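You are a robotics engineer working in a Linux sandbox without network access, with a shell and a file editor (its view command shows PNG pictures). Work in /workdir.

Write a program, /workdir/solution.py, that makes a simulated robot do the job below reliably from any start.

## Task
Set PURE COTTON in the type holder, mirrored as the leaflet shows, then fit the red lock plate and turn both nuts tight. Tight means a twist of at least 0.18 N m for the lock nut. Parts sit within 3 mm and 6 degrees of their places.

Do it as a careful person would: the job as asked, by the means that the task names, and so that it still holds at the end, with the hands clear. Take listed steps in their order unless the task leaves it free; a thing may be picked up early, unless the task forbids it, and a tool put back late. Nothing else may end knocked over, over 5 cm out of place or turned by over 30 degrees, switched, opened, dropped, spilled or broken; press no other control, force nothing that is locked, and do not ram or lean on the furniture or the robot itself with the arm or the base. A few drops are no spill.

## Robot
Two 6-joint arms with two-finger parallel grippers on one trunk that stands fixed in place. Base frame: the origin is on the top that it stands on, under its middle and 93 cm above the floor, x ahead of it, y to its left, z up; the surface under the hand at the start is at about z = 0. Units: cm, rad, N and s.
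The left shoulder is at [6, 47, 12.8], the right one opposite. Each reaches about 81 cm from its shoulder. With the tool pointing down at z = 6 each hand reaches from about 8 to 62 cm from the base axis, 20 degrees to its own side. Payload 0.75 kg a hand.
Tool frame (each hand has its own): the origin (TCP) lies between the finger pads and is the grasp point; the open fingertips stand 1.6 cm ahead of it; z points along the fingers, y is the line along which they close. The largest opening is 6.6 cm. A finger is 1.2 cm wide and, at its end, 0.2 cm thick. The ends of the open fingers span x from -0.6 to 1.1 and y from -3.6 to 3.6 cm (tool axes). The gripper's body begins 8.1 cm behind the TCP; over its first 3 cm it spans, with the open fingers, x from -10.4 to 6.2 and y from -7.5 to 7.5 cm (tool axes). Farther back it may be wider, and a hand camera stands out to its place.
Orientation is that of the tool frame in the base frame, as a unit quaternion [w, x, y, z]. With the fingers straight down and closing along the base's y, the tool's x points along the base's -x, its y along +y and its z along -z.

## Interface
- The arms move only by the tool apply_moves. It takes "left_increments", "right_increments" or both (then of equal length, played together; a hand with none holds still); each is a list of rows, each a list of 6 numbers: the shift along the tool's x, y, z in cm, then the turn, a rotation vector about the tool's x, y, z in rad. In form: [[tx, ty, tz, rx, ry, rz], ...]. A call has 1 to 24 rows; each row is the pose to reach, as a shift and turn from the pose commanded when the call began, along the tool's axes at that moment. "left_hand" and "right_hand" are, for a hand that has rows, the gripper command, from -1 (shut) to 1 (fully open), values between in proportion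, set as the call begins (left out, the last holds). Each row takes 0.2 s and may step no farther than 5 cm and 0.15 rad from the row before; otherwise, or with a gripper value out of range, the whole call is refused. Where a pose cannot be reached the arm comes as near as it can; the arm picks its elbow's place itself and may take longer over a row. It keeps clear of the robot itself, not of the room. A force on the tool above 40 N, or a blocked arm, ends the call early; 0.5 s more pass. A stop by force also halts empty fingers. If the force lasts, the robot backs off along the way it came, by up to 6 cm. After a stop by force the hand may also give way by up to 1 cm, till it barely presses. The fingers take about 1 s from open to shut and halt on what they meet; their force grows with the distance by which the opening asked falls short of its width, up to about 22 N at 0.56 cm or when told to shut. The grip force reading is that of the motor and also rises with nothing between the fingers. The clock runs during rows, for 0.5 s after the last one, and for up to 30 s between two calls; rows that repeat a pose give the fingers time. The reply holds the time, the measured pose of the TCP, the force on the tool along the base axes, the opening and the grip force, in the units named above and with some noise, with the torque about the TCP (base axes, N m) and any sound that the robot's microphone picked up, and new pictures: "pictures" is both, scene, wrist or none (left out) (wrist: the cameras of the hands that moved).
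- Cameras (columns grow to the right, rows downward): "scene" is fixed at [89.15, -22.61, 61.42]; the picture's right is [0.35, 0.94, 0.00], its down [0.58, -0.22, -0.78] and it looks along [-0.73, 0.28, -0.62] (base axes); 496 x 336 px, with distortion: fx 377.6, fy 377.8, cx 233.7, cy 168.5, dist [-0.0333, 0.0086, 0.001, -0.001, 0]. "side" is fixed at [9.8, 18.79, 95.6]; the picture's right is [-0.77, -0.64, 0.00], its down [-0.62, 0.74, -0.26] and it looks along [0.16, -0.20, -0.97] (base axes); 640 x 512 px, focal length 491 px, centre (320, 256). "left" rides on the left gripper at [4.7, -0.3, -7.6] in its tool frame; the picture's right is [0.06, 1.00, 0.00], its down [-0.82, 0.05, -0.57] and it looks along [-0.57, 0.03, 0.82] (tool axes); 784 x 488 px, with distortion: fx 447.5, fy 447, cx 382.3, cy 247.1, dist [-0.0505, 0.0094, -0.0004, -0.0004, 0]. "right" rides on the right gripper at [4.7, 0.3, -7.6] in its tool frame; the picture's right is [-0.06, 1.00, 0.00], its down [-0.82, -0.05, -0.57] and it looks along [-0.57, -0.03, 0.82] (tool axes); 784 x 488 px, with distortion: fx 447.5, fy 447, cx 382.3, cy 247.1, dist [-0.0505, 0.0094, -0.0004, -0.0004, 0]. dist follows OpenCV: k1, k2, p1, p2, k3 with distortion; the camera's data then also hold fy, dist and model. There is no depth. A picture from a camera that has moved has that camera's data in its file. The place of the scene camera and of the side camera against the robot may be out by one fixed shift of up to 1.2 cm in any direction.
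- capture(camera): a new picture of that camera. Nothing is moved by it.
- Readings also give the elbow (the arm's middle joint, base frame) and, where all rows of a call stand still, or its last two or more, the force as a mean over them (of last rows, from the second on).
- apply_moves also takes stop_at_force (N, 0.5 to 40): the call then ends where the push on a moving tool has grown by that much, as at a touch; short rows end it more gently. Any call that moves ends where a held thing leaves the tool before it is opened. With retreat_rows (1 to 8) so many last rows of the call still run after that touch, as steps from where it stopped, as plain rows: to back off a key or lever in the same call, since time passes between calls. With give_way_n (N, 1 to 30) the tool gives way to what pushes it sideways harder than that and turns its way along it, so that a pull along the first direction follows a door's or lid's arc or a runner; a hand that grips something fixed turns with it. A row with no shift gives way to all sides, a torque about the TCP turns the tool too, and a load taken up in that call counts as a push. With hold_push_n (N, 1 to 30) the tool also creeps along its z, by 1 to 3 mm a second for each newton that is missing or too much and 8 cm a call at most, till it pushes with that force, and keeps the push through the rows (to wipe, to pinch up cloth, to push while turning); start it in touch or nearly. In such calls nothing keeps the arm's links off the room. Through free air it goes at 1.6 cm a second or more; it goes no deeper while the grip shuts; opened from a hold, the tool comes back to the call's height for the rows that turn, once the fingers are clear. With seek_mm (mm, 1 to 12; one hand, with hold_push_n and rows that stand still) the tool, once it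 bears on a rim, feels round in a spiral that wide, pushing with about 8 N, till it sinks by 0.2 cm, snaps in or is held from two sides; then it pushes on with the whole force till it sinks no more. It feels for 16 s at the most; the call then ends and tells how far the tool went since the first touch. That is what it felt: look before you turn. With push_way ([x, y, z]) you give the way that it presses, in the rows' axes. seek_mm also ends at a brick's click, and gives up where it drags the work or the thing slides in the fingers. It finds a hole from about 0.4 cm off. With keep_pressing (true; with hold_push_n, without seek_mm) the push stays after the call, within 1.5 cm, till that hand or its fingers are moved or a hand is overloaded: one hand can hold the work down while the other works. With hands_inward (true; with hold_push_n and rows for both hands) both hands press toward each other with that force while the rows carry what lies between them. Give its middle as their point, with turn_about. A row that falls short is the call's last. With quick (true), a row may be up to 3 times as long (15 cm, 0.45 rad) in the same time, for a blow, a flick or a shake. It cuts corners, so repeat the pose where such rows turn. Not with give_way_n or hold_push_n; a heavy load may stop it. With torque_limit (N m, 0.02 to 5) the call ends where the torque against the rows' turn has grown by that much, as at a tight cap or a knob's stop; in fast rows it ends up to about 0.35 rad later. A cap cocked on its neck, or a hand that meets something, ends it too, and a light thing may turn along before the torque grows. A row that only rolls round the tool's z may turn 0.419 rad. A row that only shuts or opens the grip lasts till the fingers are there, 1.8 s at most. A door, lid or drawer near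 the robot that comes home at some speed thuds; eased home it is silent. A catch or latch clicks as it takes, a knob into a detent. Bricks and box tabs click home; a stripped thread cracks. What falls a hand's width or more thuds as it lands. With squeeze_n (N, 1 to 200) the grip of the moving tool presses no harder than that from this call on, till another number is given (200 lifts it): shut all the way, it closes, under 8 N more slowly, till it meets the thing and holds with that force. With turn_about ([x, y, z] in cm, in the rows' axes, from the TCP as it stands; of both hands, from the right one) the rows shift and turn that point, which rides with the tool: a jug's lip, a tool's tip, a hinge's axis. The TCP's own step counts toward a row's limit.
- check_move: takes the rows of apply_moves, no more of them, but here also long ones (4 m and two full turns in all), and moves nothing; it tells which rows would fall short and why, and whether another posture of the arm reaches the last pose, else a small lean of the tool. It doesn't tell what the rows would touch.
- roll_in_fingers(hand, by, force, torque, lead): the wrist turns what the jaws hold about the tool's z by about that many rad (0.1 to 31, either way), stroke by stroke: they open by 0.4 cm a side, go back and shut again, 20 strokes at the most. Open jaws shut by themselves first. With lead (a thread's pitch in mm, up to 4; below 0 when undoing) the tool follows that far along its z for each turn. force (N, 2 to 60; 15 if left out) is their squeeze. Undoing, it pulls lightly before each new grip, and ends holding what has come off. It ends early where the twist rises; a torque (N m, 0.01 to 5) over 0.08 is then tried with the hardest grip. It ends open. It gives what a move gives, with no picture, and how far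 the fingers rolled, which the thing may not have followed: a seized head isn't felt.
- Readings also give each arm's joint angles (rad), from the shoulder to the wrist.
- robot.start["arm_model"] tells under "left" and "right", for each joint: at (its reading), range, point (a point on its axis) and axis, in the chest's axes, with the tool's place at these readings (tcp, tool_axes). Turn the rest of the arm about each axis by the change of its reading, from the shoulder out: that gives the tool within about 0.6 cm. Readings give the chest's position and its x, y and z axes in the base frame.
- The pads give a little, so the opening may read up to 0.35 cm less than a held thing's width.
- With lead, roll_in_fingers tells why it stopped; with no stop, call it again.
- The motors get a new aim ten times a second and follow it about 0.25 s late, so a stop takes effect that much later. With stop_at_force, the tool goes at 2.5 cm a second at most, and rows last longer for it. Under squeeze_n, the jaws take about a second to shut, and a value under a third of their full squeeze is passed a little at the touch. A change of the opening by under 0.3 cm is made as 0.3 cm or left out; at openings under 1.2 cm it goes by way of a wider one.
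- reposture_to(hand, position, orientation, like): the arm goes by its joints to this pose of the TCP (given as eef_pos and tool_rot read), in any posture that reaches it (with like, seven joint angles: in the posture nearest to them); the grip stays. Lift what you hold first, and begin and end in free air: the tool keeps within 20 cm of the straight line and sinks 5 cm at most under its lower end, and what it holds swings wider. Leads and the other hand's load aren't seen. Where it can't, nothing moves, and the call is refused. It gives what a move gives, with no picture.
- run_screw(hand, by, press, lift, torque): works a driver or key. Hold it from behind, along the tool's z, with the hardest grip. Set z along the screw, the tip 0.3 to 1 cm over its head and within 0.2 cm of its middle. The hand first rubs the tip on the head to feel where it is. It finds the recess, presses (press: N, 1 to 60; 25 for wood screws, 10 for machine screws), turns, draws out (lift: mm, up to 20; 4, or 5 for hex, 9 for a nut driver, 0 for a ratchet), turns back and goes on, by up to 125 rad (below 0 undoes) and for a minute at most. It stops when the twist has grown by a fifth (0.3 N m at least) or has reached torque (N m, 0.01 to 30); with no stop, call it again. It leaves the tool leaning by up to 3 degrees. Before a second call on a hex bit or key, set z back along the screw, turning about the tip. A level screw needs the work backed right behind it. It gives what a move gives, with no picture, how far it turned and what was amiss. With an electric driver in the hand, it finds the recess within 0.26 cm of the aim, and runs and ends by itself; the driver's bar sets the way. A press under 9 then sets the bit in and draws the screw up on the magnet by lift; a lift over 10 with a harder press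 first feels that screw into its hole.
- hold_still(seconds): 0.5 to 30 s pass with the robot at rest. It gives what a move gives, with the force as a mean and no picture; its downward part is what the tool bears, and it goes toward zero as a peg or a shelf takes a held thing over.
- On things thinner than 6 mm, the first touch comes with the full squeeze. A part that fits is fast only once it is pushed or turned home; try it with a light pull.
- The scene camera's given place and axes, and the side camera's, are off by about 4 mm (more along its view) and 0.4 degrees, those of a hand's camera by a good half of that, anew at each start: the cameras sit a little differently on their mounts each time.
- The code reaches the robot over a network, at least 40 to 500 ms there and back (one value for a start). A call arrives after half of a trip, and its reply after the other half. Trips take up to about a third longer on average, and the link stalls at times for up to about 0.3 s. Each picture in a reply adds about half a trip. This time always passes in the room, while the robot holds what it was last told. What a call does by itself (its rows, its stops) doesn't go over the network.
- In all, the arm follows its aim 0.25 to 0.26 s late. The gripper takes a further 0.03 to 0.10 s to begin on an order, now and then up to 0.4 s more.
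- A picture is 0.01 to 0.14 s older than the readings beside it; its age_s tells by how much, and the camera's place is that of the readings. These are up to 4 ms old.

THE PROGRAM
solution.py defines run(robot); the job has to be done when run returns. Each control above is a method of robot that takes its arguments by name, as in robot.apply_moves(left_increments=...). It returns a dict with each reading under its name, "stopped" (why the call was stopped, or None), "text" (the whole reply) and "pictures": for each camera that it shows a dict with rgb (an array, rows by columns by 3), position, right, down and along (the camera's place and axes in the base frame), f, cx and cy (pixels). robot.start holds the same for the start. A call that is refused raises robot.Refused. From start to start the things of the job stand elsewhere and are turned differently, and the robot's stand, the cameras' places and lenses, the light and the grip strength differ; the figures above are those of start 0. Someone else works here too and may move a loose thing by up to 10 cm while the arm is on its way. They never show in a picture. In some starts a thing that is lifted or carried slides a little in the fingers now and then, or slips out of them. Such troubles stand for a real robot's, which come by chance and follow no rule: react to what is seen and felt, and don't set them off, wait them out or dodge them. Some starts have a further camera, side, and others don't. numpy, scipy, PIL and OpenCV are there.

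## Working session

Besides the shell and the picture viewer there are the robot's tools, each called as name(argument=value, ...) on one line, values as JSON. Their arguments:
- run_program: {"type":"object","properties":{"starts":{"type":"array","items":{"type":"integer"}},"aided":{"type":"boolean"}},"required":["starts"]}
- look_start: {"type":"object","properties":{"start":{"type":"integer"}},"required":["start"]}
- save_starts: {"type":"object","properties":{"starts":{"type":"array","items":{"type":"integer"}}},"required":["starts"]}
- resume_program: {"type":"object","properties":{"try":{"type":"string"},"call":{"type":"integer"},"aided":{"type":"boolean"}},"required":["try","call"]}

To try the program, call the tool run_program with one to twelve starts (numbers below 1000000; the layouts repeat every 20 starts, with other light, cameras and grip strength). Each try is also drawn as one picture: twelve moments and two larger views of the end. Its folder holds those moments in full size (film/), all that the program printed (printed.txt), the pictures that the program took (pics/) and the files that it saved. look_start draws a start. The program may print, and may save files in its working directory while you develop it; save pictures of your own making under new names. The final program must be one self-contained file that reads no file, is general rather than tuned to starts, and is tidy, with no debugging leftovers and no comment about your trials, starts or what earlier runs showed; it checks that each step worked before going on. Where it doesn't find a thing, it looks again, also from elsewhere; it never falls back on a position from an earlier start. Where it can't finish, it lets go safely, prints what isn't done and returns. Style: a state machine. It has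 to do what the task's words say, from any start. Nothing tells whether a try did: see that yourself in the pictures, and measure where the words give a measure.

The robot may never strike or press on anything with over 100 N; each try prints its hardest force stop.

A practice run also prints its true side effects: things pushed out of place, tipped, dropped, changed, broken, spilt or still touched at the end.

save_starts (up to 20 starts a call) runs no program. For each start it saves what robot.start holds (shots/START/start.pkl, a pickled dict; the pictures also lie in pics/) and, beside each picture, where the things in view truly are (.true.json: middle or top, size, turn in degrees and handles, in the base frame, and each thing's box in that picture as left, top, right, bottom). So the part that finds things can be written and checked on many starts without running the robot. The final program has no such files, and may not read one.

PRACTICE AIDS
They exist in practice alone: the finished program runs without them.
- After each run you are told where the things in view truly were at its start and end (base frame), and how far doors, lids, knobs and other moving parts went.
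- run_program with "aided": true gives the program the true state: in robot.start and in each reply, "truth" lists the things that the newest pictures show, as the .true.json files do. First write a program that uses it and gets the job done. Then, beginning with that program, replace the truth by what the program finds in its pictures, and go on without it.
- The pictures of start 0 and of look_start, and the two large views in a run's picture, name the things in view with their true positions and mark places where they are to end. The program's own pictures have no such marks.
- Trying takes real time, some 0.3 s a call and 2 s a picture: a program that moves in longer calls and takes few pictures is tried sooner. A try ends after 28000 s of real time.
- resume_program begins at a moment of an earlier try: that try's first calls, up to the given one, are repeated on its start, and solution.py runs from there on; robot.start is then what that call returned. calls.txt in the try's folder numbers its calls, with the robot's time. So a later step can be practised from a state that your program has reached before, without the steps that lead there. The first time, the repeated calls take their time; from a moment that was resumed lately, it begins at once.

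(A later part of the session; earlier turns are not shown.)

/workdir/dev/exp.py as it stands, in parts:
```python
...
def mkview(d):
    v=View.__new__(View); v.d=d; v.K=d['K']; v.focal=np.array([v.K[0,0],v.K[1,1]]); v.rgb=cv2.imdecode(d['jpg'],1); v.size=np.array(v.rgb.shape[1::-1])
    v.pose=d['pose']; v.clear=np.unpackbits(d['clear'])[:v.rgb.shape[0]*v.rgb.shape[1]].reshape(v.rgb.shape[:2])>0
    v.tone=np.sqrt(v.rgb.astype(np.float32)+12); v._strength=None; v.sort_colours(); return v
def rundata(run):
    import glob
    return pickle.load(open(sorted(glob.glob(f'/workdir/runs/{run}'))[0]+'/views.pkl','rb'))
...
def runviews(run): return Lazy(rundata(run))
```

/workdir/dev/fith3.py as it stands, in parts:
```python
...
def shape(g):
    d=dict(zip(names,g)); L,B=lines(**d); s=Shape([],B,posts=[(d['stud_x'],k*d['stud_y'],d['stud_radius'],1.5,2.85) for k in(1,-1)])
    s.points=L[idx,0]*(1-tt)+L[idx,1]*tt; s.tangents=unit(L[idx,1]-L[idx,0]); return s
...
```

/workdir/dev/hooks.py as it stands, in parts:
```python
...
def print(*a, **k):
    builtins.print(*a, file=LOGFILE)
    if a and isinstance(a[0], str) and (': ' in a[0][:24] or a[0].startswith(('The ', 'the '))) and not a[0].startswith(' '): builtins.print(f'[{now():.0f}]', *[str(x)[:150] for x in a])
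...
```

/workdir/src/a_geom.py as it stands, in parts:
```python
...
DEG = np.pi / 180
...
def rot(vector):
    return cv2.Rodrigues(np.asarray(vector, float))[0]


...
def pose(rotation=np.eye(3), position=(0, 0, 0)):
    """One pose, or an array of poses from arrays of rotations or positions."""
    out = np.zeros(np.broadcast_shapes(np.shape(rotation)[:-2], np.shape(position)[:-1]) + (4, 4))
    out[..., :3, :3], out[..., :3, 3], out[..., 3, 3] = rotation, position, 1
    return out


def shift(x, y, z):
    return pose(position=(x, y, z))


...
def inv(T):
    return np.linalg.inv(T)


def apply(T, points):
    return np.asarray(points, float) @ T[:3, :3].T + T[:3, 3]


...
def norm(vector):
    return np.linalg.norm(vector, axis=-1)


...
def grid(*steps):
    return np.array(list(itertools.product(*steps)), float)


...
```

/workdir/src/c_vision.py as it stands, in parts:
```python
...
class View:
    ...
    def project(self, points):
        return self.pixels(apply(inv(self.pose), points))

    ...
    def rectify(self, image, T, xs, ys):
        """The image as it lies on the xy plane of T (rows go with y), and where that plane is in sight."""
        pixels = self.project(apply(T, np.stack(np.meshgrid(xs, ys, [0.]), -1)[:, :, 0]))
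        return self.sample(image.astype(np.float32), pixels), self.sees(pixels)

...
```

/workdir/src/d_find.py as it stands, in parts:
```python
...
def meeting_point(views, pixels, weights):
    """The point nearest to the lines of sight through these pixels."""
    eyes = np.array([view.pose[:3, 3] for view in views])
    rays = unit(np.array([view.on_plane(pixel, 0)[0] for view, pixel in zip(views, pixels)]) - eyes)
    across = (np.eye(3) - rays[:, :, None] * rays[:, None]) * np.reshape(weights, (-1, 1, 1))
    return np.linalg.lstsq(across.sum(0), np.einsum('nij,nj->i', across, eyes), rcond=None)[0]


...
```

View /workdir/view/a.png

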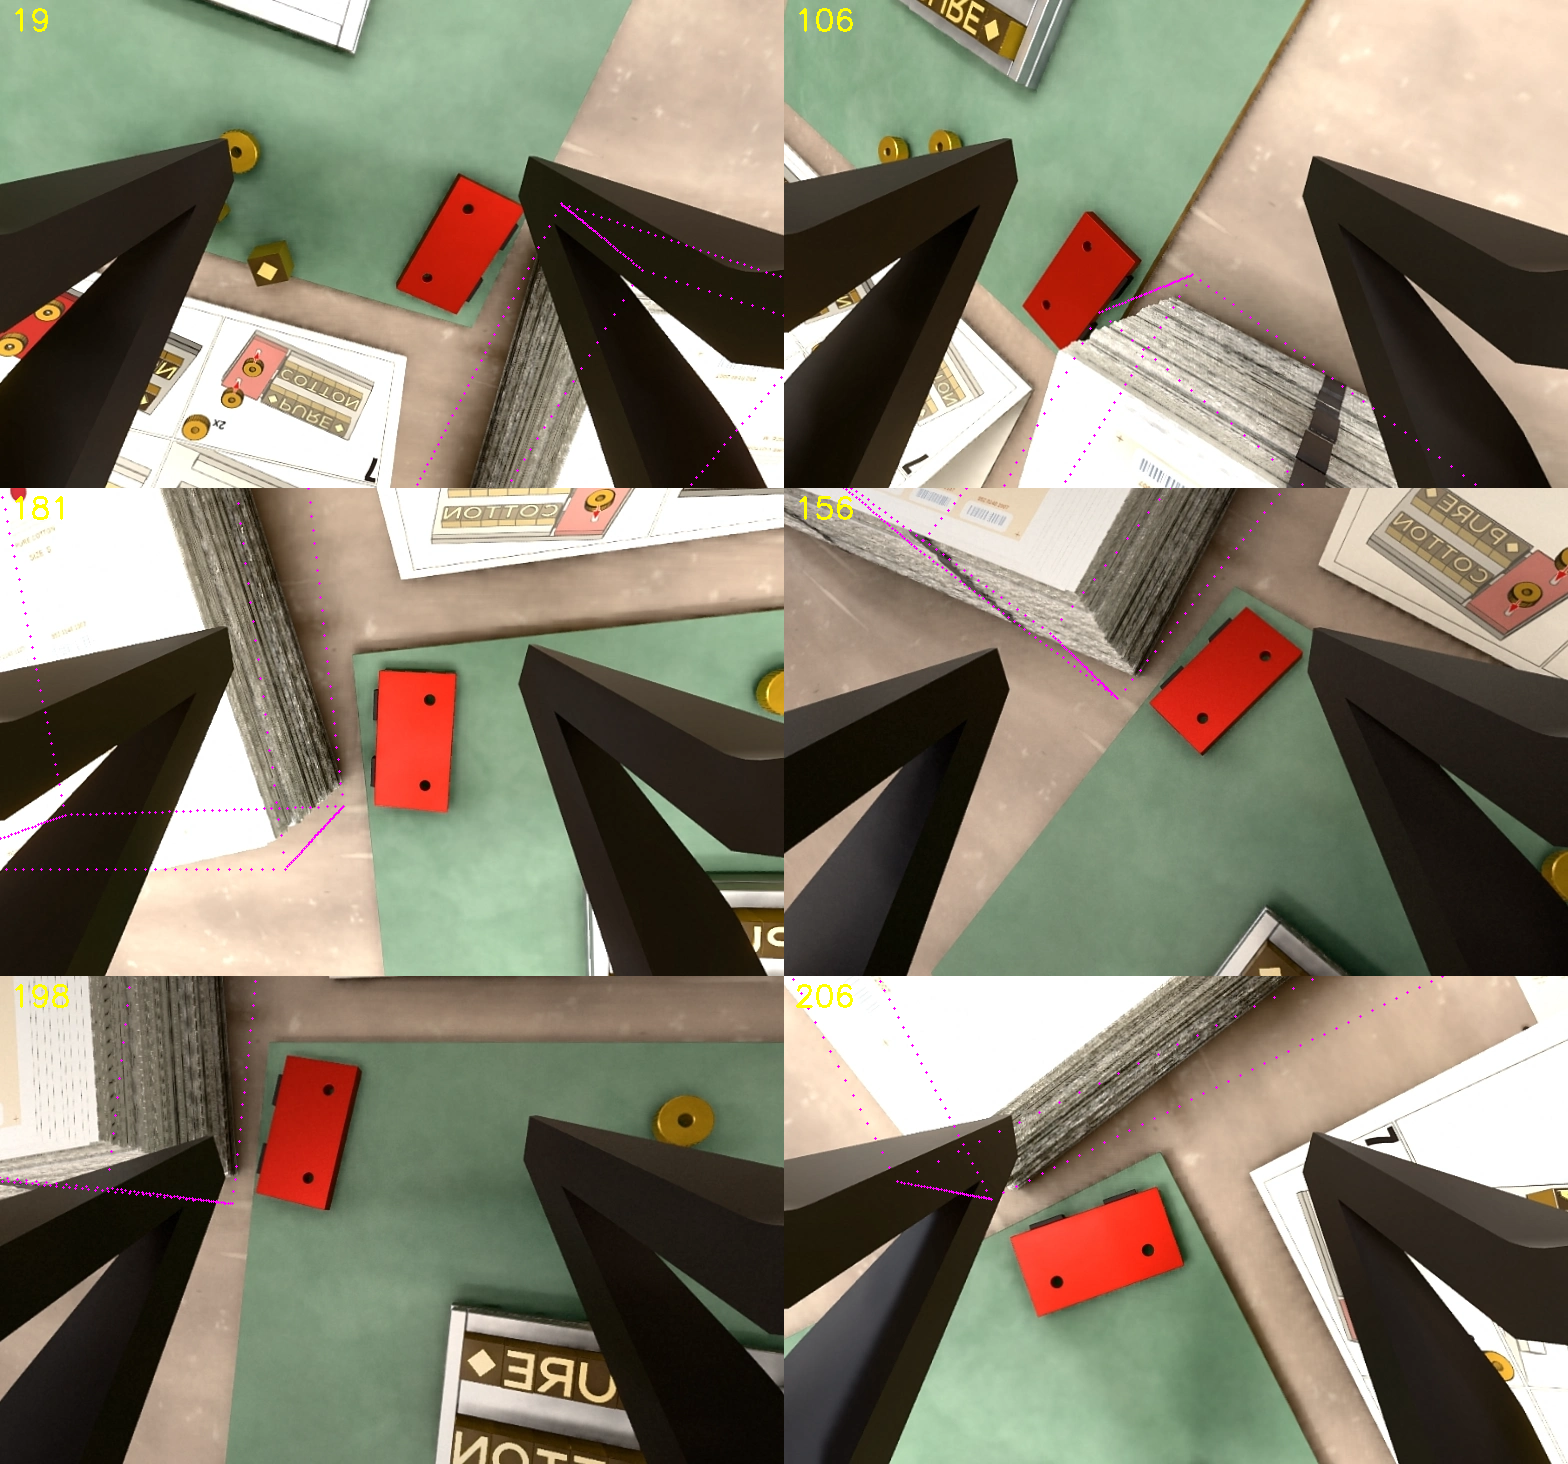

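```bash
cd /workdir/dev; cat > t54.py <<'EOF'
from exp import *
V=runviews('025_start139')
top={181:(270,355),156:(294,102),198:(98,166),106:(274,349)}
bot={181:(342,292),156:(353,187),198:(235,202),106:(391,298)}
for d in (top,bot):
    p=meeting_point([V[i] for i in d],[np.array(x,float) for x in d.values()],np.ones(4)); print(p,[ (V[i].project(p)-d[i]).round() for i in d])
EOF
python3 t54.py; grep -n "def meeting_point" -A12 ../src/*.py; cat ../src/a_geom.py; cat ../src/d_find.py
```

```text
[40.03 20.37 11.64] [array([ 7., -4.]), array([-7.,  3.]), array([-1., -0.]), array([-2.,  6.])]
[39.96 20.57  0.1 ] [array([-0.,  1.]), array([-2.,  3.]), array([ 1., -2.]), array([-1.,  3.])]
../src/d_find.py:254:def meeting_point(views, pixels, weights):
../src/d_find.py-255-    """The point nearest to the lines of sight through these pixels."""
../src/d_find.py-256-    eyes = np.array([view.pose[:3, 3] for view in views])
../src/d_find.py-257-    rays = unit(np.array([view.on_plane(pixel, 0)[0] for view, pixel in zip(views, pixels)]) - eyes)
../src/d_find.py-258-    across = (np.eye(3) - rays[:, :, None] * rays[:, None]) * np.reshape(weights, (-1, 1, 1))
../src/d_find.py-259-    return np.linalg.lstsq(across.sum(0), np.einsum('nij,nj->i', across, eyes), rcond=None)[0]
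../src/d_find.py-260-
../src/d_find.py-261-
../src/d_find.py-262-def fit_in_all(views, part, rounds):
../src/d_find.py-263-    """Move a part till it agrees with pictures from different sides; returns how well it does."""
../src/d_find.py-264-    kind = part.kind
../src/d_find.py-265-    for spread, reaches in [((0.25, 0.1), (7, 5, 3))] * rounds + [((0.1, 0.012), (4, 2))]:
../src/d_find.py-266-        bodies = [fitted(view, kind, part.pose, np.repeat(spread, 3), reaches) for view in views]
"""Set PURE COTTON in the type holder, fit the lock plate and tighten both nuts.

Lengths are in cm and angles in rad. A pose is a 4x4 matrix. The arms' readings are corrected by a
model that is fitted to pictures of the holder; every grasp and every fit is guided by the hand's camera.
"""
import collections
import itertools

import cv2
import numpy as np
from scipy.ndimage import binary_fill_holes
from scipy.spatial.transform import Rotation

X, Y, Z = np.eye(3)
DEG = np.pi / 180


# ---------------------------------------------------------------- geometry

def rot(vector):
    return cv2.Rodrigues(np.asarray(vector, float))[0]


def rotvec(matrix):
    return Rotation.from_matrix(matrix).as_rotvec()


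def pose(rotation=np.eye(3), position=(0, 0, 0)):
    """One pose, or an array of poses from arrays of rotations or positions."""
    out = np.zeros(np.broadcast_shapes(np.shape(rotation)[:-2], np.shape(position)[:-1]) + (4, 4))
    out[..., :3, :3], out[..., :3, 3], out[..., 3, 3] = rotation, position, 1
    return out


def shift(x, y, z):
    return pose(position=(x, y, z))


def flat_pose(x, y, z, yaw):
    return pose(rot(Z * yaw), (x, y, z))


def inv(T):
    return np.linalg.inv(T)


def apply(T, points):
    return np.asarray(points, float) @ T[:3, :3].T + T[:3, 3]


def carry(poses, points):
    """The points as they stand at each of an array of poses."""
    return points @ np.swapaxes(poses[..., :3, :3], -1, -2) + poses[..., None, :3, 3]


def twist_to_pose(twist):
    return pose(rot(twist[3:]), twist[:3])


def pose_to_twist(T):
    return np.r_[T[:3, 3], rotvec(T[:3, :3])]


def yaw_of(T):
    return np.arctan2(T[1, 0], T[0, 0])


def tilt_of(T):
    return np.arccos(np.clip(T[2, 2], -1, 1))


def unit(vector):
    return vector / (np.linalg.norm(vector, axis=-1, keepdims=True) + 1e-12)


def norm(vector):
    return np.linalg.norm(vector, axis=-1)


def wrap(angle, period=2 * np.pi):
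    return (angle + period / 2) % period - period / 2


def angle_between(a, b):
    return np.arccos(np.clip((unit(a) * unit(b)).sum(-1), -1, 1))


def turn_between(a, b):
    """The shortest rotation that takes direction a to direction b."""
    axis = np.cross(a, b)
    return rot(unit(axis) * np.arctan2(norm(axis), np.dot(a, b)))


def corners(low, high):
    return grid(*zip(low, high))


def grid(*steps):
    return np.array(list(itertools.product(*steps)), float)


def box_distance(points, low, high):
    """Signed distance of points from an axis-aligned box."""
    d = np.maximum(np.asarray(low) - points, points - np.asarray(high))
    return norm(np.maximum(d, 0)) + np.minimum(d.max(-1), 0)


# ---------------------------------------------------------------- finding things in pictures

class Part:
    """A loose part. It is not `sure` while only a patch of its colour has been seen."""

    def __init__(self, kind, T, sure=True, distance=0.):
        self.kind, self.pose, self.sure, self.distance = kind, T, sure, distance

    @property
    def centre(self):
        return apply(self.pose, self.kind.middle)

    @property
    def hull(self):
        return apply(self.pose, self.kind.hull)

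    @property
    def upright(self):
        return self.sure and self.kind.fitting > 0 and tilt_of(self.pose) < 6 * DEG


GROUND = np.arange(0, 70, 0.25), np.arange(-42, 42, 0.25)
GROUND_POINTS = np.stack(np.meshgrid(*GROUND, [0.]), -1)[:, :, 0]


def beyond_mat(mat, points):
    """How far points lie outside the mat's edge; negative on the mat."""
    return box_distance(apply(inv(mat), points)[..., :2], -MAT_SIZE / 2, MAT_SIZE / 2)


def best_rectangle(evidence, size, yaws, z):
    """The rectangle on the ground with most evidence inside and least around it: (score, pose)."""
    steps = np.arange(-int(2 * norm(size)) - 6, int(2 * norm(size)) + 7) / 4
    spots = np.stack(np.meshgrid(steps, steps), -1)
    best = -1, None
    for yaw in yaws:
        outside = box_distance(spots @ rot(Z * yaw)[:2, :2], -size / 2, size / 2)
        kernel = np.clip(-4 * outside, -1, 1) * (outside < 1.5)
        score = cv2.filter2D(evidence.astype(np.float32), -1, kernel / abs(kernel).sum(), borderType=cv2.BORDER_CONSTANT)
        at = np.unravel_index(score.argmax(), score.shape)
        if score[at] > best[0]:
            best = score[at], flat_pose(*GROUND_POINTS[at][:2], z, yaw)
    return best


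def find_mat(views):
    green, seen = np.moveaxis([view.rectify(view.green, shift(0, 0, MAT_TOP), *GROUND) for view in views], 1, 0)
    share = (green * seen).sum(0) / np.maximum(seen.sum(0), 1)
    evidence = (np.minimum(3 * share, 1.5) - 0.5) * seen.any(0)
    score, mat = best_rectangle(evidence, MAT_SIZE, np.arange(-12, 13) * DEG, 0)
    return mat if score > 0.25 else None


def find_holder(view, mat):
    """The holder's rough pose, which may be half a turn out, as the grey rectangle on the mat."""
    evidence = np.where(view.green, -1., np.where(view.brass | view.red, 0.4, 1))
    evidence, seen = view.rectify(evidence, shift(0, 0, MAT_TOP + FLOOR), *GROUND)
    on_mat = np.clip(-beyond_mat(mat, GROUND_POINTS) / 2, 0, 1)
    evidence = np.where(evidence > 0, evidence * on_mat, 2 * evidence) * seen
    score, holder = best_rectangle(evidence, HOLDER_SIZE + 0.6, np.arange(0, 180, 3) * DEG, MAT_TOP)
    return holder if score > 0.3 else None


class Glyphs:
    """Every type's face in every turn, to be matched with pictures of a plane at ten pixels a cm."""
    HALF = 13

    def __init__(self):
        steps = np.arange(-self.HALF, self.HALF + 1) / 10
        spots = np.stack(np.meshgrid(steps, steps), -1)
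        self.entries = [(kind, yaw) for kind in TYPES.values() for yaw in np.arange(0, kind.period - 0.01, 7.5 * DEG)]
        masks, faces = [], []
        for kind, yaw in self.entries:
            own = spots @ rot(Z * yaw)[:2, :2]
            mask = (abs(own) < kind.size[:2] / 2 - 0.05).all(-1)
            face = cv2.remap(cv2.GaussianBlur(kind.glyph, (0, 0), 2.5), np.float32(own * 40 + 59.5), None, cv2.INTER_LINEAR)
            masks.append(mask.ravel() / np.sqrt(mask.sum()))
            faces.append(unit(((face - face[mask].mean()) * mask).ravel()))
        self.masks, self.faces = np.float32(masks).T, np.float32(faces).T

    def read(self, view, plane, half_extent):
        """Faces that lie in the plane this near to its origin, best first: (score, kind, the type's pose)."""
        xs, ys = (np.arange(-count, count + 1) / 10 for count in np.int32(np.multiply(half_extent, 10)) + self.HALF)
        grey = cv2.GaussianBlur(view.grey, (0, 0), view.scale(plane[:3, 3]) / 30)
        (grey, seen), (brass, _) = (view.rectify(image, plane, xs, ys) for image in (grey, view.warm))
        whole = cv2.erode(np.uint8(seen), cv2.getStructuringElement(cv2.MORPH_ELLIPSE, (19, 19))) > 0
        spots = np.argwhere(((cv2.blur(brass, (13, 13)) > 0.85) & whole)[self.HALF:-self.HALF, self.HALF:-self.HALF])
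        if not len(spots):
            return []
        windows = np.lib.stride_tricks.sliding_window_view(grey - grey.mean(), (2 * self.HALF + 1,) * 2)
        patches = windows[spots[:, 0], spots[:, 1]].reshape(len(spots), -1)
        contrast = patches ** 2 @ np.float32(self.masks > 0) - (patches @ self.masks) ** 2
        scores = patches @ self.faces / np.sqrt(np.maximum(contrast, 0) + 3000)
        best, found = scores.max(1), []
        while best.max() > 0.55:
            at = best.argmax()
            kind, yaw = self.entries[scores[at].argmax()]
            row, column = spots[at] + self.HALF
            found.append((best[at], kind, plane @ flat_pose(xs[column], ys[row], -TYPE_HEIGHT, yaw)))
            best[norm(spots - spots[at]) < 15] = 0
        return found


GLYPHS = Glyphs()
ON_LEVEL = np.array([0.4, 0.4, 0.1, 0.01, 0.01, 0.12])


def fitted(view, kind, T, spread=ON_LEVEL, reaches=(6, 4, 3, 2), cover=()):
    body = Body(kind.shape, T, spread)
    fit(view, [body], reaches, cover)
    return body


def fitted_any_way(view, kind, T, spread=ON_LEVEL, reaches=(6, 4, 3, 2), cover=()):
    """The best fit of a part in this pose, or turned to another in which it looks nearly the same."""
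    body = fitted(view, kind, T, spread, reaches, cover)
    return max([body] + [fitted(view, kind, body.pose @ turn, spread, reaches, cover) for turn in kind.alike], key=lambda body: body.score)


def filled(view, kind, T):
    """How much of the part's silhouette has its colour; nothing if too little of it is in sight."""
    shadow = view.shadow(apply(T, kind.hull))
    seen = shadow & view.clear
    return (view.red if kind is PLATE else view.warm)[seen].mean() if seen.sum() > 0.75 * shadow.sum() else 0


def patches_of(view, mask):
    """The connected patches of a mask."""
    mask = cv2.morphologyEx(np.uint8(mask & view.clear), cv2.MORPH_OPEN, np.ones((3, 3)))
    count, labels, stats, _ = cv2.connectedComponentsWithStats(cv2.morphologyEx(mask, cv2.MORPH_CLOSE, np.ones((5, 5))))
    return [labels == k for k in range(1, count) if stats[k, cv2.CC_STAT_AREA] > 200]


def lumps_of(view, patch):
    """The middle pixels of those parts of a patch that are wide enough to be a type or a nut."""
    solid = np.uint8(binary_fill_holes(patch))
    scale = view.scale(view.on_plane(np.argwhere(patch).mean(0)[::-1], MAT_TOP + 1)[0])
    width = cv2.GaussianBlur(cv2.distanceTransform(solid, cv2.DIST_L2, 5), (0, 0), 0.3 * scale) / scale
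    while width.max() > 0.42:
        row, column = np.unravel_index(width.argmax(), width.shape)
        yield np.array([column, row], float)
        cv2.circle(width, (int(column), int(row)), int(2.3 * scale), 0, -1)


def resting_point(view, pixel, mat, height):
    """The point that a pixel shows, taking it to be this high over the mat or the table."""
    point = view.on_plane(pixel, MAT_TOP + height)[0]
    return point if beyond_mat(mat, point) < 0 else view.on_plane(pixel, height)[0]


def find_types(view, mat, patch):
    """The types in a patch that stand on the mat."""
    footprint = view.on_plane(np.argwhere(patch)[::5, ::-1], MAT_TOP + TYPE_HEIGHT)
    low, high = footprint.min(0), footprint.max(0)
    for _, kind, T in GLYPHS.read(view, shift(*(low + high) / 2), np.clip((high - low)[:2] / 2 - 0.4, 0.2, 6)):
        if beyond_mat(mat, T[:3, 3]) < 0.8:
            body = fitted_any_way(view, kind, T, reaches=(3, 2, 2))
            if body.score > 0.5 and filled(view, kind, body.pose) > 0.85:
                yield Part(kind, body.pose)


def find_flat(view, mat, kind, patch, middle):
    """The nut or the plate if that, lying flat on the mat, is what the patch shows there."""
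    point = view.on_plane(middle, MAT_TOP + kind.middle[2])[0]
    starts = [shift(*point - kind.middle)]
    if kind is PLATE:
        (x, y), sides, angle = cv2.minAreaRect(np.float32(view.on_plane(np.argwhere(patch)[::3, ::-1], point[2])[:, :2]))
        middle, unseen = flat_pose(x, y, MAT_TOP, angle * DEG + (sides[0] > sides[1]) * np.pi / 2), kind.size[1] - max(sides)
        starts = [middle @ shift(0, share * unseen, 0) for share in (0, -0.5, 0.5)]
    spread = ON_LEVEL * (1, 1, 1, 1, 1, kind is PLATE)
    body = max((fitted_any_way(view, kind, T, spread, (10, 6, 3, 2)) for T in starts), key=lambda body: body.score)
    if body.score > (0.7 if kind is PLATE else 0.6) and filled(view, kind, body.pose) > 0.85 and beyond_mat(mat, body.pose[:3, 3]) < -0.4:
        return Part(kind, body.pose)


def uncovered(view, parts):
    """The pixels that none of these parts fills."""
    free = np.ones(view.clear.shape, bool)
    for part in parts:
        free &= ~view.shadow(part.hull, 1 + 0.22 * view.scale(part.centre))
    return free


def find_parts(view, mat, known):
    """The parts in the picture besides the known ones; what does not lie as usual comes back unsure."""
    def unsure(kind, pixel):
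        return Part(kind, shift(*resting_point(view, pixel, mat, kind.middle[2]) - kind.middle), sure=False)

    ground = apply(inv(mat), view.ground(MAT_TOP))[..., :2]
    free = uncovered(view, known) & (ground > -MAT_SIZE / 2 - (12, 8)).all(-1) & (ground < MAT_SIZE / 2 + (4.6, 12)).all(-1)
    brass = free & (view.brass | view.warm & (abs(ground) < MAT_SIZE / 2 - 0.9).all(-1))
    found = [part for patch in patches_of(view, brass) for part in find_types(view, mat, patch)]
    for patch in patches_of(view, brass & uncovered(view, found)):
        for middle in lumps_of(view, patch):
            found.append(find_flat(view, mat, NUT, patch, middle) or unsure(BLOCK, middle))
    for patch in patches_of(view, free & view.red):
        middle = np.argwhere(patch).mean(0)[::-1]
        if patch.sum() > 12 * view.scale(view.on_plane(middle, MAT_TOP)[0]) ** 2:
            found.append(find_flat(view, mat, PLATE, patch, middle) or unsure(PLATE, middle))
    for part in found:
        part.distance = norm(part.centre - view.pose[:3, 3])
    return found


def apart(view, one, other):
    """How far apart two sightings are across the line of sight; a plate's middle is less certain."""
    if (one.kind is PLATE) != (other.kind is PLATE):
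        return np.inf
    return norm(view.project(one.centre) - view.project(other.centre)) / view.scale(one.centre) / (3 if one.kind is PLATE else 1)


def levelled(part, within=9 * DEG):
    """The part with the axis that is nearly upright made quite upright, if it has one."""
    axes = np.vstack([part.pose[:3, :3].T, -part.pose[:3, :3].T])
    up = axes[axes[:, 2].argmax()]
    if up[2] > np.cos(within):
        part.pose = pose(turn_between(up, Z) @ part.pose[:3, :3], part.centre) @ shift(*-part.kind.middle)
    return part


def read_block(block, views, outward):
    """The type that a block is, if a view shows its face, and whether it is clear which side that is.

    Else it stays a block, whose face is taken to be the side that was least seen to be plain.
    """
    faces, guesses, steps = [], [], np.linspace(-0.6, 0.6, 13)
    for k, sign in itertools.product(range(3), (1, -1)):
        normal, along = sign * np.eye(3)[k], np.eye(3)[k - 1]
        size = np.roll(block.kind.size, 1 - k)[[0, 2, 1]]
        plane = block.pose @ pose(np.c_[along, np.cross(normal, along), normal], block.kind.middle + normal * size[2] / 2)
        contrasts = []
        for view in views:
            grey, seen = view.rectify(view.grey, plane, steps, steps)
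            if angle_between(plane[:3, 2], view.pose[:3, 3] - plane[:3, 3]) < 74 * DEG and seen.all():
                contrasts.append(np.ptp(np.log(np.percentile(grey, (12, 88)) + 10)))
                for score, kind, T in GLYPHS.read(view, plane @ shift(0, 0, 0.08), (0.4, 0.4))[:1]:
                    askew = wrap(yaw_of(inv(plane) @ T), np.pi / 2)
                    if score > 0.68 and abs(askew) < 17 * DEG and contrasts[-1] > 0.3:
                        faces.append((score, Part(kind, T @ pose(rot(-Z * askew)))))
        unplain = min(contrasts, default=0.55 if plane[2, 2] > -0.8 else 0.42)
        likely = min(unplain, 0.7) * (1 if size[2] > 1.8 else 0.6) + 0.02 * plane[:3, 2] @ outward
        guesses.append((likely, Part(block_kind(size), plane @ shift(0, 0, -size[2]))))
    ranked = sorted(faces or guesses, key=lambda option: -option[0])
    return ranked[0][1], bool(faces) or ranked[0][0] > ranked[1][0] + 0.07


def attitudes(most_tilt, yaws):
    """Rotations that tilt a part by up to so many degrees in all directions, in each of these yaws."""
    tilts = [rot(Z * way) @ X * tilt * DEG for tilt in range(0, most_tilt + 1, 11)
             for way in np.linspace(0, 2 * np.pi, int(33 * np.sin(tilt * DEG)) + 1, endpoint=False)]
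    return [rot(tilt) @ rot(Z * yaw * DEG) for tilt in tilts for yaw in yaws]


def meeting_point(views, pixels, weights):
    """The point nearest to the lines of sight through these pixels."""
    eyes = np.array([view.pose[:3, 3] for view in views])
    rays = unit(np.array([view.on_plane(pixel, 0)[0] for view, pixel in zip(views, pixels)]) - eyes)
    across = (np.eye(3) - rays[:, :, None] * rays[:, None]) * np.reshape(weights, (-1, 1, 1))
    return np.linalg.lstsq(across.sum(0), np.einsum('nij,nj->i', across, eyes), rcond=None)[0]


def fit_in_all(views, part, rounds):
    """Move a part till it agrees with pictures from different sides; returns how well it does."""
    kind = part.kind
    for spread, reaches in [((0.25, 0.1), (7, 5, 3))] * rounds + [((0.1, 0.012), (4, 2))]:
        bodies = [fitted(view, kind, part.pose, np.repeat(spread, 3), reaches) for view in views]
        weights = [body.score ** 4 + 1e-3 for body in bodies]
        centre = meeting_point(views, [view.project(apply(body.pose, kind.middle)) for view, body in zip(views, bodies)], weights)
        turn = np.average([rotvec(body.pose[:3, :3] @ part.pose[:3, :3].T) for body in bodies], 0, weights)
        part.pose = pose(rot(turn) @ part.pose[:3, :3], centre) @ shift(*-kind.middle)
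    scores = sorted(body.score * filled(view, kind, body.pose) for view, body in zip(views, bodies))
    return np.mean(scores[len(views) > 2:])


def likely_poses(views, kind, point):
    """The attitudes and places near a point in which a part's edges best meet those of the pictures."""
    options = []
    for R in {BLOCK: attitudes(55, range(0, 90, 10)), NUT: attitudes(88, [0]), PLATE: attitudes(33, range(0, 180, 6))}[kind]:
        body = Body(kind.shape, pose(R, point) @ shift(*-kind.middle))
        edges = [visible_edges(view, view.pose, body, [])[1:] for view in views]
        if min(len(pixels) for pixels, _ in edges) > 20:
            best = [best_shifts(view, pixels[::2], normals[::2], int((1.6 if kind is PLATE else 1.1) * view.scale(point)), keep=1)[0]
                    for view, (pixels, normals) in zip(views, edges)]
            scores = np.array([score for score, _, _ in best])
            centre = meeting_point(views, [view.project(point) + by for view, (_, _, by) in zip(views, best)], scores ** 4 + 1e-4)
            options.append((scores.sum(), Part(kind, pose(R, centre) @ shift(*-kind.middle))))
    parts = [part for _, part in sorted(options, key=lambda option: -option[0])]
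    return parts[:8] + [part for part in parts[8:] if tilt_of(part.pose) < DEG][:3]


def identify(views, vague, point):
    """The part, lying in any way near a point, that pictures from different sides show best: (score, part)."""
    def best_of(parts, rounds):
        return max(((fit_in_all(views, part, rounds), part) for part in parts), key=lambda option: option[0], default=(0, None))

    options = []
    for kind in [PLATE] if vague is PLATE else [BLOCK, NUT]:
        score, part = best_of(likely_poses(views, kind, point), 2)
        if part and kind is BLOCK:
            middle = part.pose @ shift(*kind.middle)
            kinds = [block_kind(np.roll((width, 2.16, 2.16), k)) for width in (1.65, 1.85, 2.05) for k in range(3)]
            score, part = best_of([Part(kind, middle @ shift(*-kind.middle)) for kind in kinds], 2)
        elif part:
            flips = [part.pose @ pose(rot(axis * np.pi), kind.middle) @ shift(*-kind.middle) for axis in (0 * X, X, Y, Z)]
            score, part = best_of([Part(kind, T) for T in flips if T[2, 2] >= 0], 1)
        options.append((score, part))
    return max(options, key=lambda option: option[0])


def searched(view, part, spread, reach, cover):
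    """The best fit of a part that may have been shifted over its level by some pixels."""
    bodies = []
    for camera in [view.pose] + camera_guesses(view, [Body(part.kind.shape, part.pose)], reach, cover=cover):
        moved = apply(view.pose @ inv(camera), part.centre)
        start = shift(*view.on_plane(view.project(moved), part.centre[2])[0] - part.centre) @ part.pose
        bodies.append(fitted(view, part.kind, start, spread, cover=cover))
    return fitted_any_way(view, part.kind, max(bodies, key=lambda body: body.score).pose, spread, cover=cover)
```

```bash
cd /workdir/dev; cat ../src/c_vision.py | sed -n 1,110p; ls -d ../runs/02[2-5]*
```

```text
# ---------------------------------------------------------------- pictures and edge fitting

class View:
    """One undistorted picture. `pose` is the camera's (axes: right, down, along) in the base frame."""

    def __init__(self, picture):
        self.K = np.array([[picture['f'], 0, picture['cx']], [0, picture.get('fy', picture['f']), picture['cy']], [0, 0, 1.]])
        self.focal = np.array([self.K[0, 0], self.K[1, 1]])
        self.rgb = cv2.undistort(np.ascontiguousarray(picture['rgb']), self.K, np.array(picture.get('dist', np.zeros(5)), float))
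        self.size = np.array(self.rgb.shape[1::-1])
        u, _, vt = np.linalg.svd(np.c_[picture['right'], picture['down'], picture['along']])
        self.pose = pose(u @ vt, picture['position'])
        self.tone = np.sqrt(self.rgb.astype(np.float32) + 12)
        self.clear = np.zeros(self.rgb.shape[:2], bool)
        self.clear[4:-4, 4:-4] = True
        self._strength = None
        self.sort_colours()

    def sort_colours(self):
        """Masks of the green mat, of brass and of the red plate; the mat sets the white balance.

        `warm` also takes in brass that glints, but the table too.
        """
        r, g, b = cv2.split(cv2.GaussianBlur(self.rgb.astype(np.float32), (0, 0), 0.8) + 4)
        green = (g > 1.1 * r) & (g > 1.03 * b)
        if green.sum() > 2000:
            r, b = r * 0.72 / np.median(r[green] / g[green]), b * 0.78 / np.median(b[green] / g[green])
        self.grey = (r + g + b) / 3
        self.green = (g > 1.19 * r) & (g > 1.08 * b)
        self.red = (r > 1.9 * g) & (r > 1.9 * b)
        self.warm = (r > 1.16 * b + 2) & (r > 0.87 * g) & (g > 0.58 * r)
        self.brass = self.warm & (b < 0.77 * g - 5)

    def pixels(self, in_camera):
        return in_camera[..., :2] / np.maximum(in_camera[..., 2:], 0.3) * self.focal + self.K[:2, 2]

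    def project(self, points):
        return self.pixels(apply(inv(self.pose), points))

    def on_plane(self, pixels, z):
        rays = (np.atleast_2d(pixels) - self.K[:2, 2]) / self.focal
        rays = np.c_[rays, np.ones(len(rays))] @ self.pose[:3, :3].T
        return self.pose[:3, 3] + rays * ((z - self.pose[2, 3]) / np.minimum(rays[:, 2:], -1e-3))

    def ground(self, z):
        """For each pixel, the point that it shows on the level z."""
        pixels = np.stack(np.meshgrid(*map(np.arange, self.size)), -1)
        return self.on_plane(pixels.reshape(-1, 2), z).reshape(*self.clear.shape, 3)

    def sample(self, image, pixels):
        grid = np.asarray(pixels, np.float32).reshape(-1, pixels.shape[-2], 2)
        out = cv2.remap(image, grid, None, cv2.INTER_LINEAR, borderMode=cv2.BORDER_REPLICATE)
        return out.reshape(pixels.shape[:-1] + image.shape[2:])

    def sees(self, pixels):
        at = np.clip(np.round(pixels), 0, self.size - 1).astype(int)
        return self.clear[at[..., 1], at[..., 0]]

    def scale(self, point):
        """Pixels per cm at a point."""
        return self.focal[0] / max(apply(inv(self.pose), point)[2], 1)

    def shadow(self, points, margin=0):
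        """The part of the picture that a convex thing with these corners fills, widened by some pixels."""
        mask = np.zeros(self.clear.shape, np.uint8)
        hull = cv2.convexHull(np.round(np.clip(self.project(points), -5000, 5000)).astype(np.int32))
        cv2.fillConvexPoly(mask, hull, 1)
        if margin >= 1:
            cv2.polylines(mask, [hull], True, 1, 2 * int(margin))
        return mask > 0

    def rectify(self, image, T, xs, ys):
        """The image as it lies on the xy plane of T (rows go with y), and where that plane is in sight."""
        pixels = self.project(apply(T, np.stack(np.meshgrid(xs, ys, [0.]), -1)[:, :, 0]))
        return self.sample(image.astype(np.float32), pixels), self.sees(pixels)

    def edge_maps(self):
        """Half-size maps of how much like an edge each spot is, for eight directions of the edge's normal."""
        if self._strength is None:
            small = cv2.pyrDown(self.tone)
            gx, gy = cv2.Sobel(small, cv2.CV_32F, 1, 0) / 8, cv2.Sobel(small, cv2.CV_32F, 0, 1) / 8
            maps = []
            for angle in np.arange(8) * np.pi / 8:
                c, s = np.float32(np.cos(angle)), np.float32(np.sin(angle))
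                g = np.maximum(norm(gx * c + gy * s) - 0.7 * norm(gy * c - gx * s), 0)
                maps.append(cv2.GaussianBlur(cv2.dilate(g / (g + 0.35), np.ones((2, 2))), (0, 0), 1.2))
            self._strength = np.array(maps)
        return self._strength

    def find_edges(self, pixels, normals, reach):
        """Offset along each normal to the likeliest edge within reach, and that edge's strength."""
        steps = np.arange(-reach - 1.5, reach + 1.51, 0.5)
        line = pixels[:, None] + steps[:, None] * normals[:, None]
        side = np.c_[-normals[:, 1], normals[:, 0]][:, None]
        profile = sum(self.sample(self.tone, line + k * side) for k in (-1.5, 0, 1.5)) / 3
        slope = norm(profile[:, 4:] - profile[:, :-4])
        steps = steps[3:-3]
        before, here, after = slope[:, :-2], slope[:, 1:-1], slope[:, 2:]
        peaks = here * ((here >= after) & (here > before))
        best = (np.sqrt(peaks) * np.exp(-0.5 * (steps / (0.8 * reach)) ** 2)).argmax(1)
        at = np.arange(len(best)), best
        fine = 0.25 * (before[at] - after[at]) / np.minimum(before[at] - 2 * here[at] + after[at], -1e-6)
        return steps[best] + np.clip(fine, -0.5, 0.5), peaks[at]


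class Body:
    """A shape at a pose, with how far (shift and turn along its own axes) a fit may move it.

    The pose is in the base frame, or in the camera's frame if the body is held.
    """
../runs/022_start121
../runs/022_start123
../runs/023_start120
../runs/023_start124
../runs/024_start126
../runs/024_start127
../runs/024_start128
../runs/024_start129
../runs/024_start131
../runs/024_start134
../runs/025_start122
../runs/025_start125
../runs/025_start130
../runs/025_start132
../runs/025_start133
../runs/025_start135
../runs/025_start136
../runs/025_start137
../runs/025_start138
../runs/025_start139
../runs/025_start141
../runs/025_start143
```

```bash
cd /workdir/dev; cat > t55.py <<'EOF'
from exp import *
import glob
# stack height by plane sweep, mosaic on the top plane in the mat frame
xs,ys=np.arange(0,24,.1),np.arange(20,44,.1)
tiles=[]
for s in range(120,140):
    run=glob.glob(f'../runs/02*_start{s}')[-1].split('/')[-1]
    D=rundata(run); m=D[-1]['mat']; P=apply(m,(12,30,10))
    sel=[]
    for i,d in enumerate(D):
        c=apply(inv(d['pose']),P)
        if c[2]>5 and d['pose'][2,3]>17 and i>6:
            px=d['K']@c/c[2]
            if -60<px[0]<840 and -60<px[1]<540: sel.append(i)
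    V=[mkview(D[i]) for i in sel[:14]]
    res=[]
    for h in np.arange(6,15,.2):
        R=[v.rectify(v.grey,m@shift(0,0,h),xs,ys) for v in V]
        R=[(cv2.GaussianBlur(g,(0,0),2)-cv2.GaussianBlur(g,(0,0),8),cv2.erode(np.uint8(k),np.ones((15,15)))>0) for g,k in R]
        num=den=1e-6
        for a,b in itertools.combinations(range(len(V)),2):
            if norm(V[a].pose[:3,3]-V[b].pose[:3,3])<4: continue
            k=R[a][1]&R[b][1]; k[:50]=0; k[:,:60]=0
            if k.sum()>300:
                A,B=R[a][0][k],R[b][0][k]; num+=np.sqrt(k.sum())*(A@B)/(norm(A)*norm(B)+1e-3); den+=np.sqrt(k.sum())
        res.append((num/den,h))
    sc,h=max(res); print(s,m[:2,3],len(V),'h %.1f %.2f'%(h,sc))
    acc=np.zeros((len(ys),len(xs),3)); n=np.zeros(acc.shape[:2])+1e-6
    for v in V:
        g,k=v.rectify(v.rgb,m@shift(0,0,h),xs,ys); acc+=g*k[...,None]; n+=k
    im=np.uint8(acc/n[...,None])[::-1,:,::-1].copy()
    cv2.line(im,(55,0),(55,188),(255,0,255),1); cv2.line(im,(55,188),(240,188),(255,0,255),1)
    cv2.putText(im,f'{s} h{h:.1f} {sc:.2f}',(3,230),0,.5,(0,255,255),1); tiles.append(im)
cv2.imwrite('/workdir/view/a.png',np.vstack([np.hstack(tiles[i:i+5]) for i in range(0,20,5)]))
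EOF
python3 t55.py
```

```text
120 [33.   -4.25] 3 h 12.0 0.70
121 [38.  1.] 2 h 10.0 0.86
122 [37.25  0.75] 3 h 14.8 1.00
123 [37.25  0.25] 3 h 14.8 1.00
124 [37.25  0.  ] 4 h 14.8 1.00
125 [32.   -4.25] 3 h 14.8 1.00
126 [37.5   0.25] 4 h 11.6 0.78
127 [32.75 -4.25] 4 h 14.8 0.23
128 [32.25 -4.25] 8 h 11.6 0.82
129 [37.25  0.5 ] 4 h 13.4 0.28
130 [33. -4.] 3 h 14.8 1.00
131 [37.25  0.5 ] 5 h 14.8 1.00
132 [37.    0.75] 2 h 14.8 1.00
133 [32.5  -4.25] 4 h 14.8 1.00
134 [38.  0.] 3 h 10.6 0.69
135 [32.5  -4.25] 7 h 12.6 0.34
136 [37.25  0.25] 7 h 11.6 0.85
137 [37.75  0.75] 5 h 11.2 0.34
138 [37.    0.25] 3 h 14.8 1.00
139 [32.5 -4.5] 14 h 11.6 0.74
```

View /workdir/view/a.png

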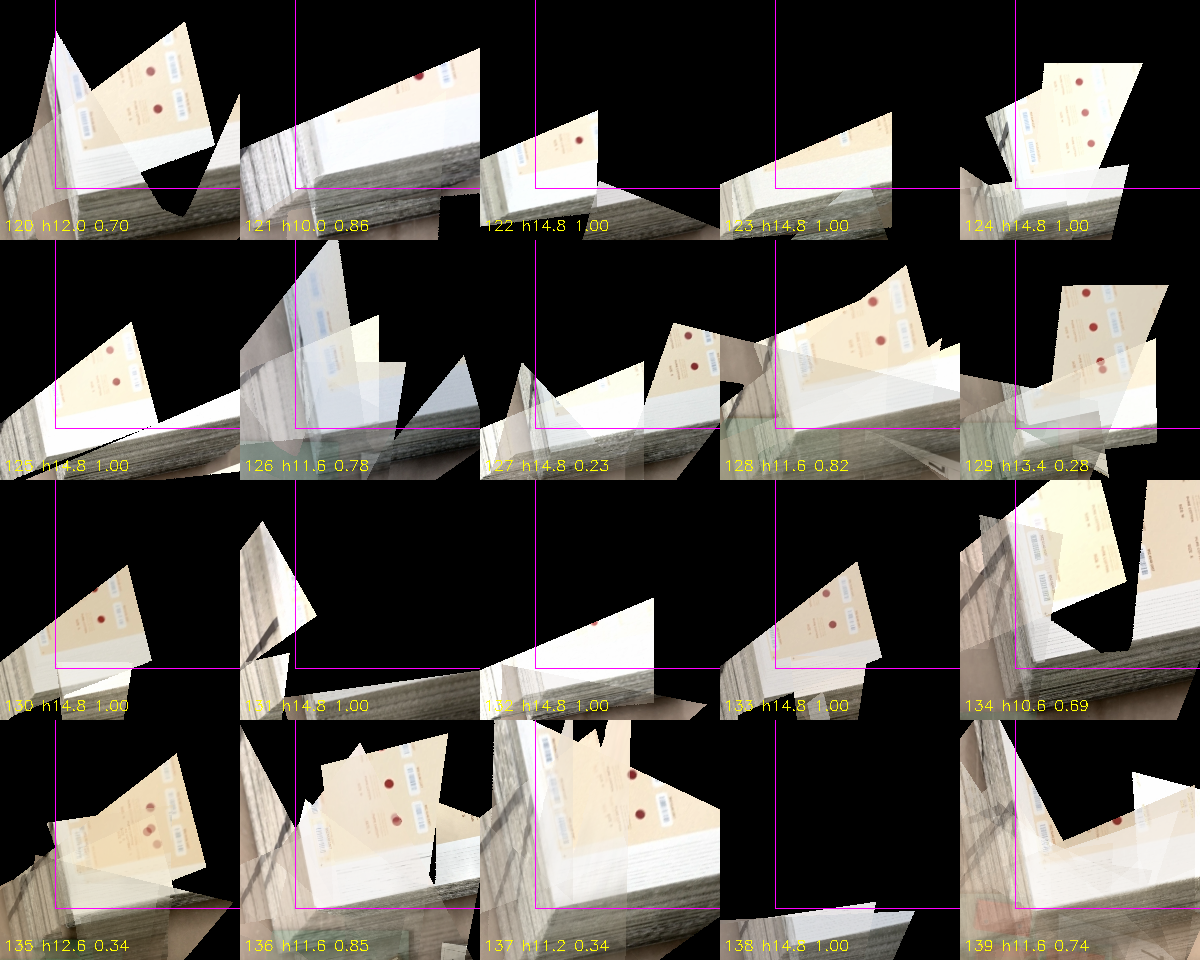

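```bash
cd /workdir/dev; cat > t56.py <<'EOF'
from exp import *
import glob
# mosaics of the surroundings at ground level + plane-sweep heights
xs,ys=np.arange(-26,34,.1),np.arange(-42,36,.1)
tiles=[]
for s in (139,136,128):
    run=glob.glob(f'../runs/02*_start{s}')[-1].split('/')[-1]
    D=rundata(run); m=D[-1]['mat']
    sel=[i for i,d in enumerate(D) if d['state'] in('survey','inspect')][:60]
    acc=np.zeros((len(ys),len(xs),3)); n=np.zeros(acc.shape[:2])+1e-9
    P=apply(m,np.stack(np.meshgrid(xs,ys,[0.]),-1)[:,:,0])
    for i in sel:
        v=mkview(D[i]); g,k=v.rectify(v.rgb,m@shift(0,0,1),xs,ys); w=k*np.exp(-np.maximum(norm((P-v.pose[:3,3])[...,:2]),0)/1.5)*1e9; acc+=g*w[...,None]; n+=w
    im=np.uint8(acc/n[...,None])[::-1,:,::-1].copy()
    for x in range(-25,34,5): cv2.line(im,((x+26)*10,0),((x+26)*10,780),(255,0,255),1); cv2.putText(im,str(x),((x+26)*10,12),0,.4,(0,0,255),1)
    for y in range(-40,36,5): cv2.line(im,(0,(36-y)*10),(600,(36-y)*10),(255,0,255),1); cv2.putText(im,str(y),(0,(36-y)*10),0,.4,(0,0,255),1)
    tiles.append(im)
cv2.imwrite('/workdir/view/a.png',np.hstack(tiles))
EOF
python3 t56.py
```

```text
(no output)
```

View /workdir/view/a.png

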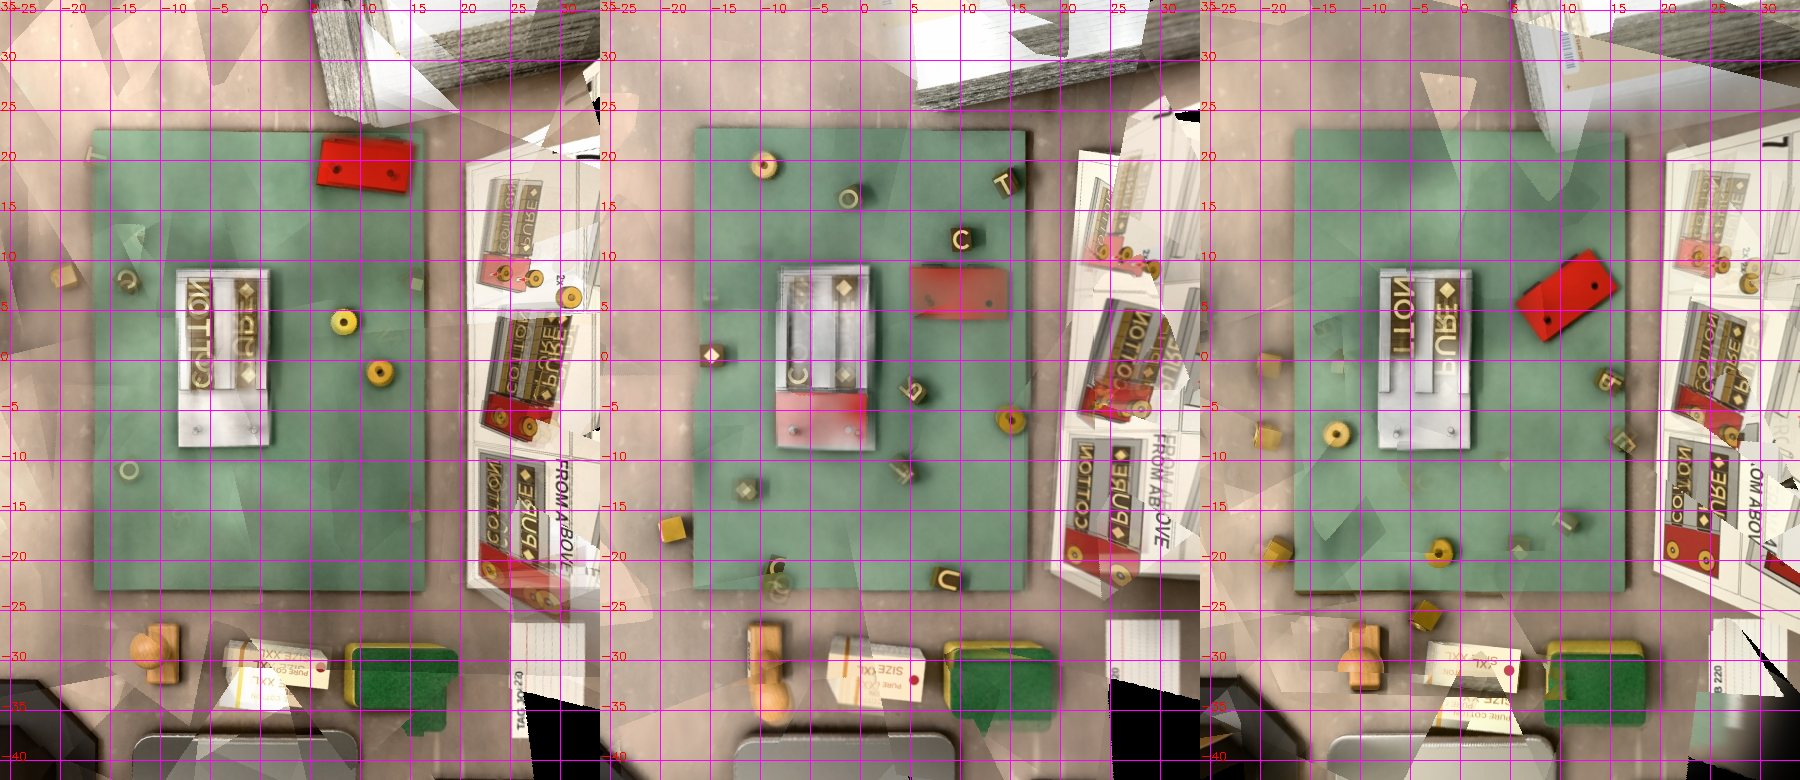

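```bash
cd /workdir/dev; cat > t57.py <<'EOF'
from exp import *
import glob
from scipy.optimize import minimize
xs,ys=np.arange(0.5,12,.15),np.arange(-20,20,.15)
for s in range(120,140):
    run=glob.glob(f'../runs/02*_start{s}')[-1].split('/')[-1]
    D=rundata(run); m=D[-1]['mat']; P=apply(m,[(23,y,5) for y in(-12,0,12)])
    sel=[]
    for i,d in enumerate(D):
        c=apply(inv(d['pose']),P); px=c@d['K'].T/c[:,2:]
        if d['state'] in('survey','inspect') and ((c[:,2]>5)&(abs(px[:,0]-390)<390)&(abs(px[:,1]-244)<244)).any(): sel.append(i)
    V=[mkview(D[i]) for i in sel[:8]]
    def sc(p,sig):
        T=m@shift(p[0],0,0)@pose(rot(Z*p[1]*DEG)@rot(-Y*p[2]*DEG))
        R=[v.rectify(v.grey,T,xs,ys) for v in V]
        R=[(cv2.GaussianBlur(g,(0,0),sig)-cv2.GaussianBlur(g,(0,0),4*sig),cv2.erode(np.uint8(k),np.ones((9,9)))>0) for g,k in R]
        num=0;den=100
        for a,b in itertools.combinations(range(len(V)),2):
            if norm(V[a].pose[:3,3]-V[b].pose[:3,3])<4: continue
            k=R[a][1]&R[b][1]
            if k.sum()>300:
                A,B=R[a][0][k],R[b][0][k]; num+=np.sqrt(k.sum())*(A@B)/(norm(A)*norm(B)+1e-3); den+=np.sqrt(k.sum())
        return -num/den
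    p=min(grid((19.5,20.5,21.5),(-4,0,4),(45,55,65)),key=lambda p:sc(p,4))
    for sig in(3,1.5):
        r=minimize(sc,p,(sig,),method='Nelder-Mead',options=dict(initial_simplex=p+np.vstack([np.zeros(3),np.diag([.5,2,4])]),maxfev=60)); p=r.x
    print(s,len(V),p.round(1),'%.2f'%-r.fun,flush=True)
EOF
timeout 550 python3 t57.py
```

```text
120 8 [19.9 -1.8 58.6] 0.82
121 6 [20.1  4.7 64.7] 0.63
122 6 [20.8  0.2 63.8] 0.56
123 6 [19.3  0.1 91. ] 0.27
124 8 [19.8 -3.  55.8] 0.66
125 5 [18.8 25.4 14.9] 0.36
126 8 [20.5  0.1 61. ] 0.76
127 7 [19.6  3.6 58.9] 0.35
128 8 [19.8 -0.7 60.1] 0.81
129 8 [18.8  1.2 58.7] 0.49
130 4 [19.9  2.2 82.4] 0.48
131 8 [22.1  3.4 62.2] 0.33
132 5 [20.7 -0.5 54.3] 0.50
133 6 [19.8  3.6 59.2] 0.77
134 7 [19.9  1.  53.6] 0.56
135 8 [19.6  2.3 52. ] 0.42
136 8 [21.5 -6.6 54. ] 0.43
137 8 [18.4  2.4 56.9] 0.34
138 6 [19.5  6.1 50.1] 0.28
139 8 [20.2  0.2 61. ] 0.80
```

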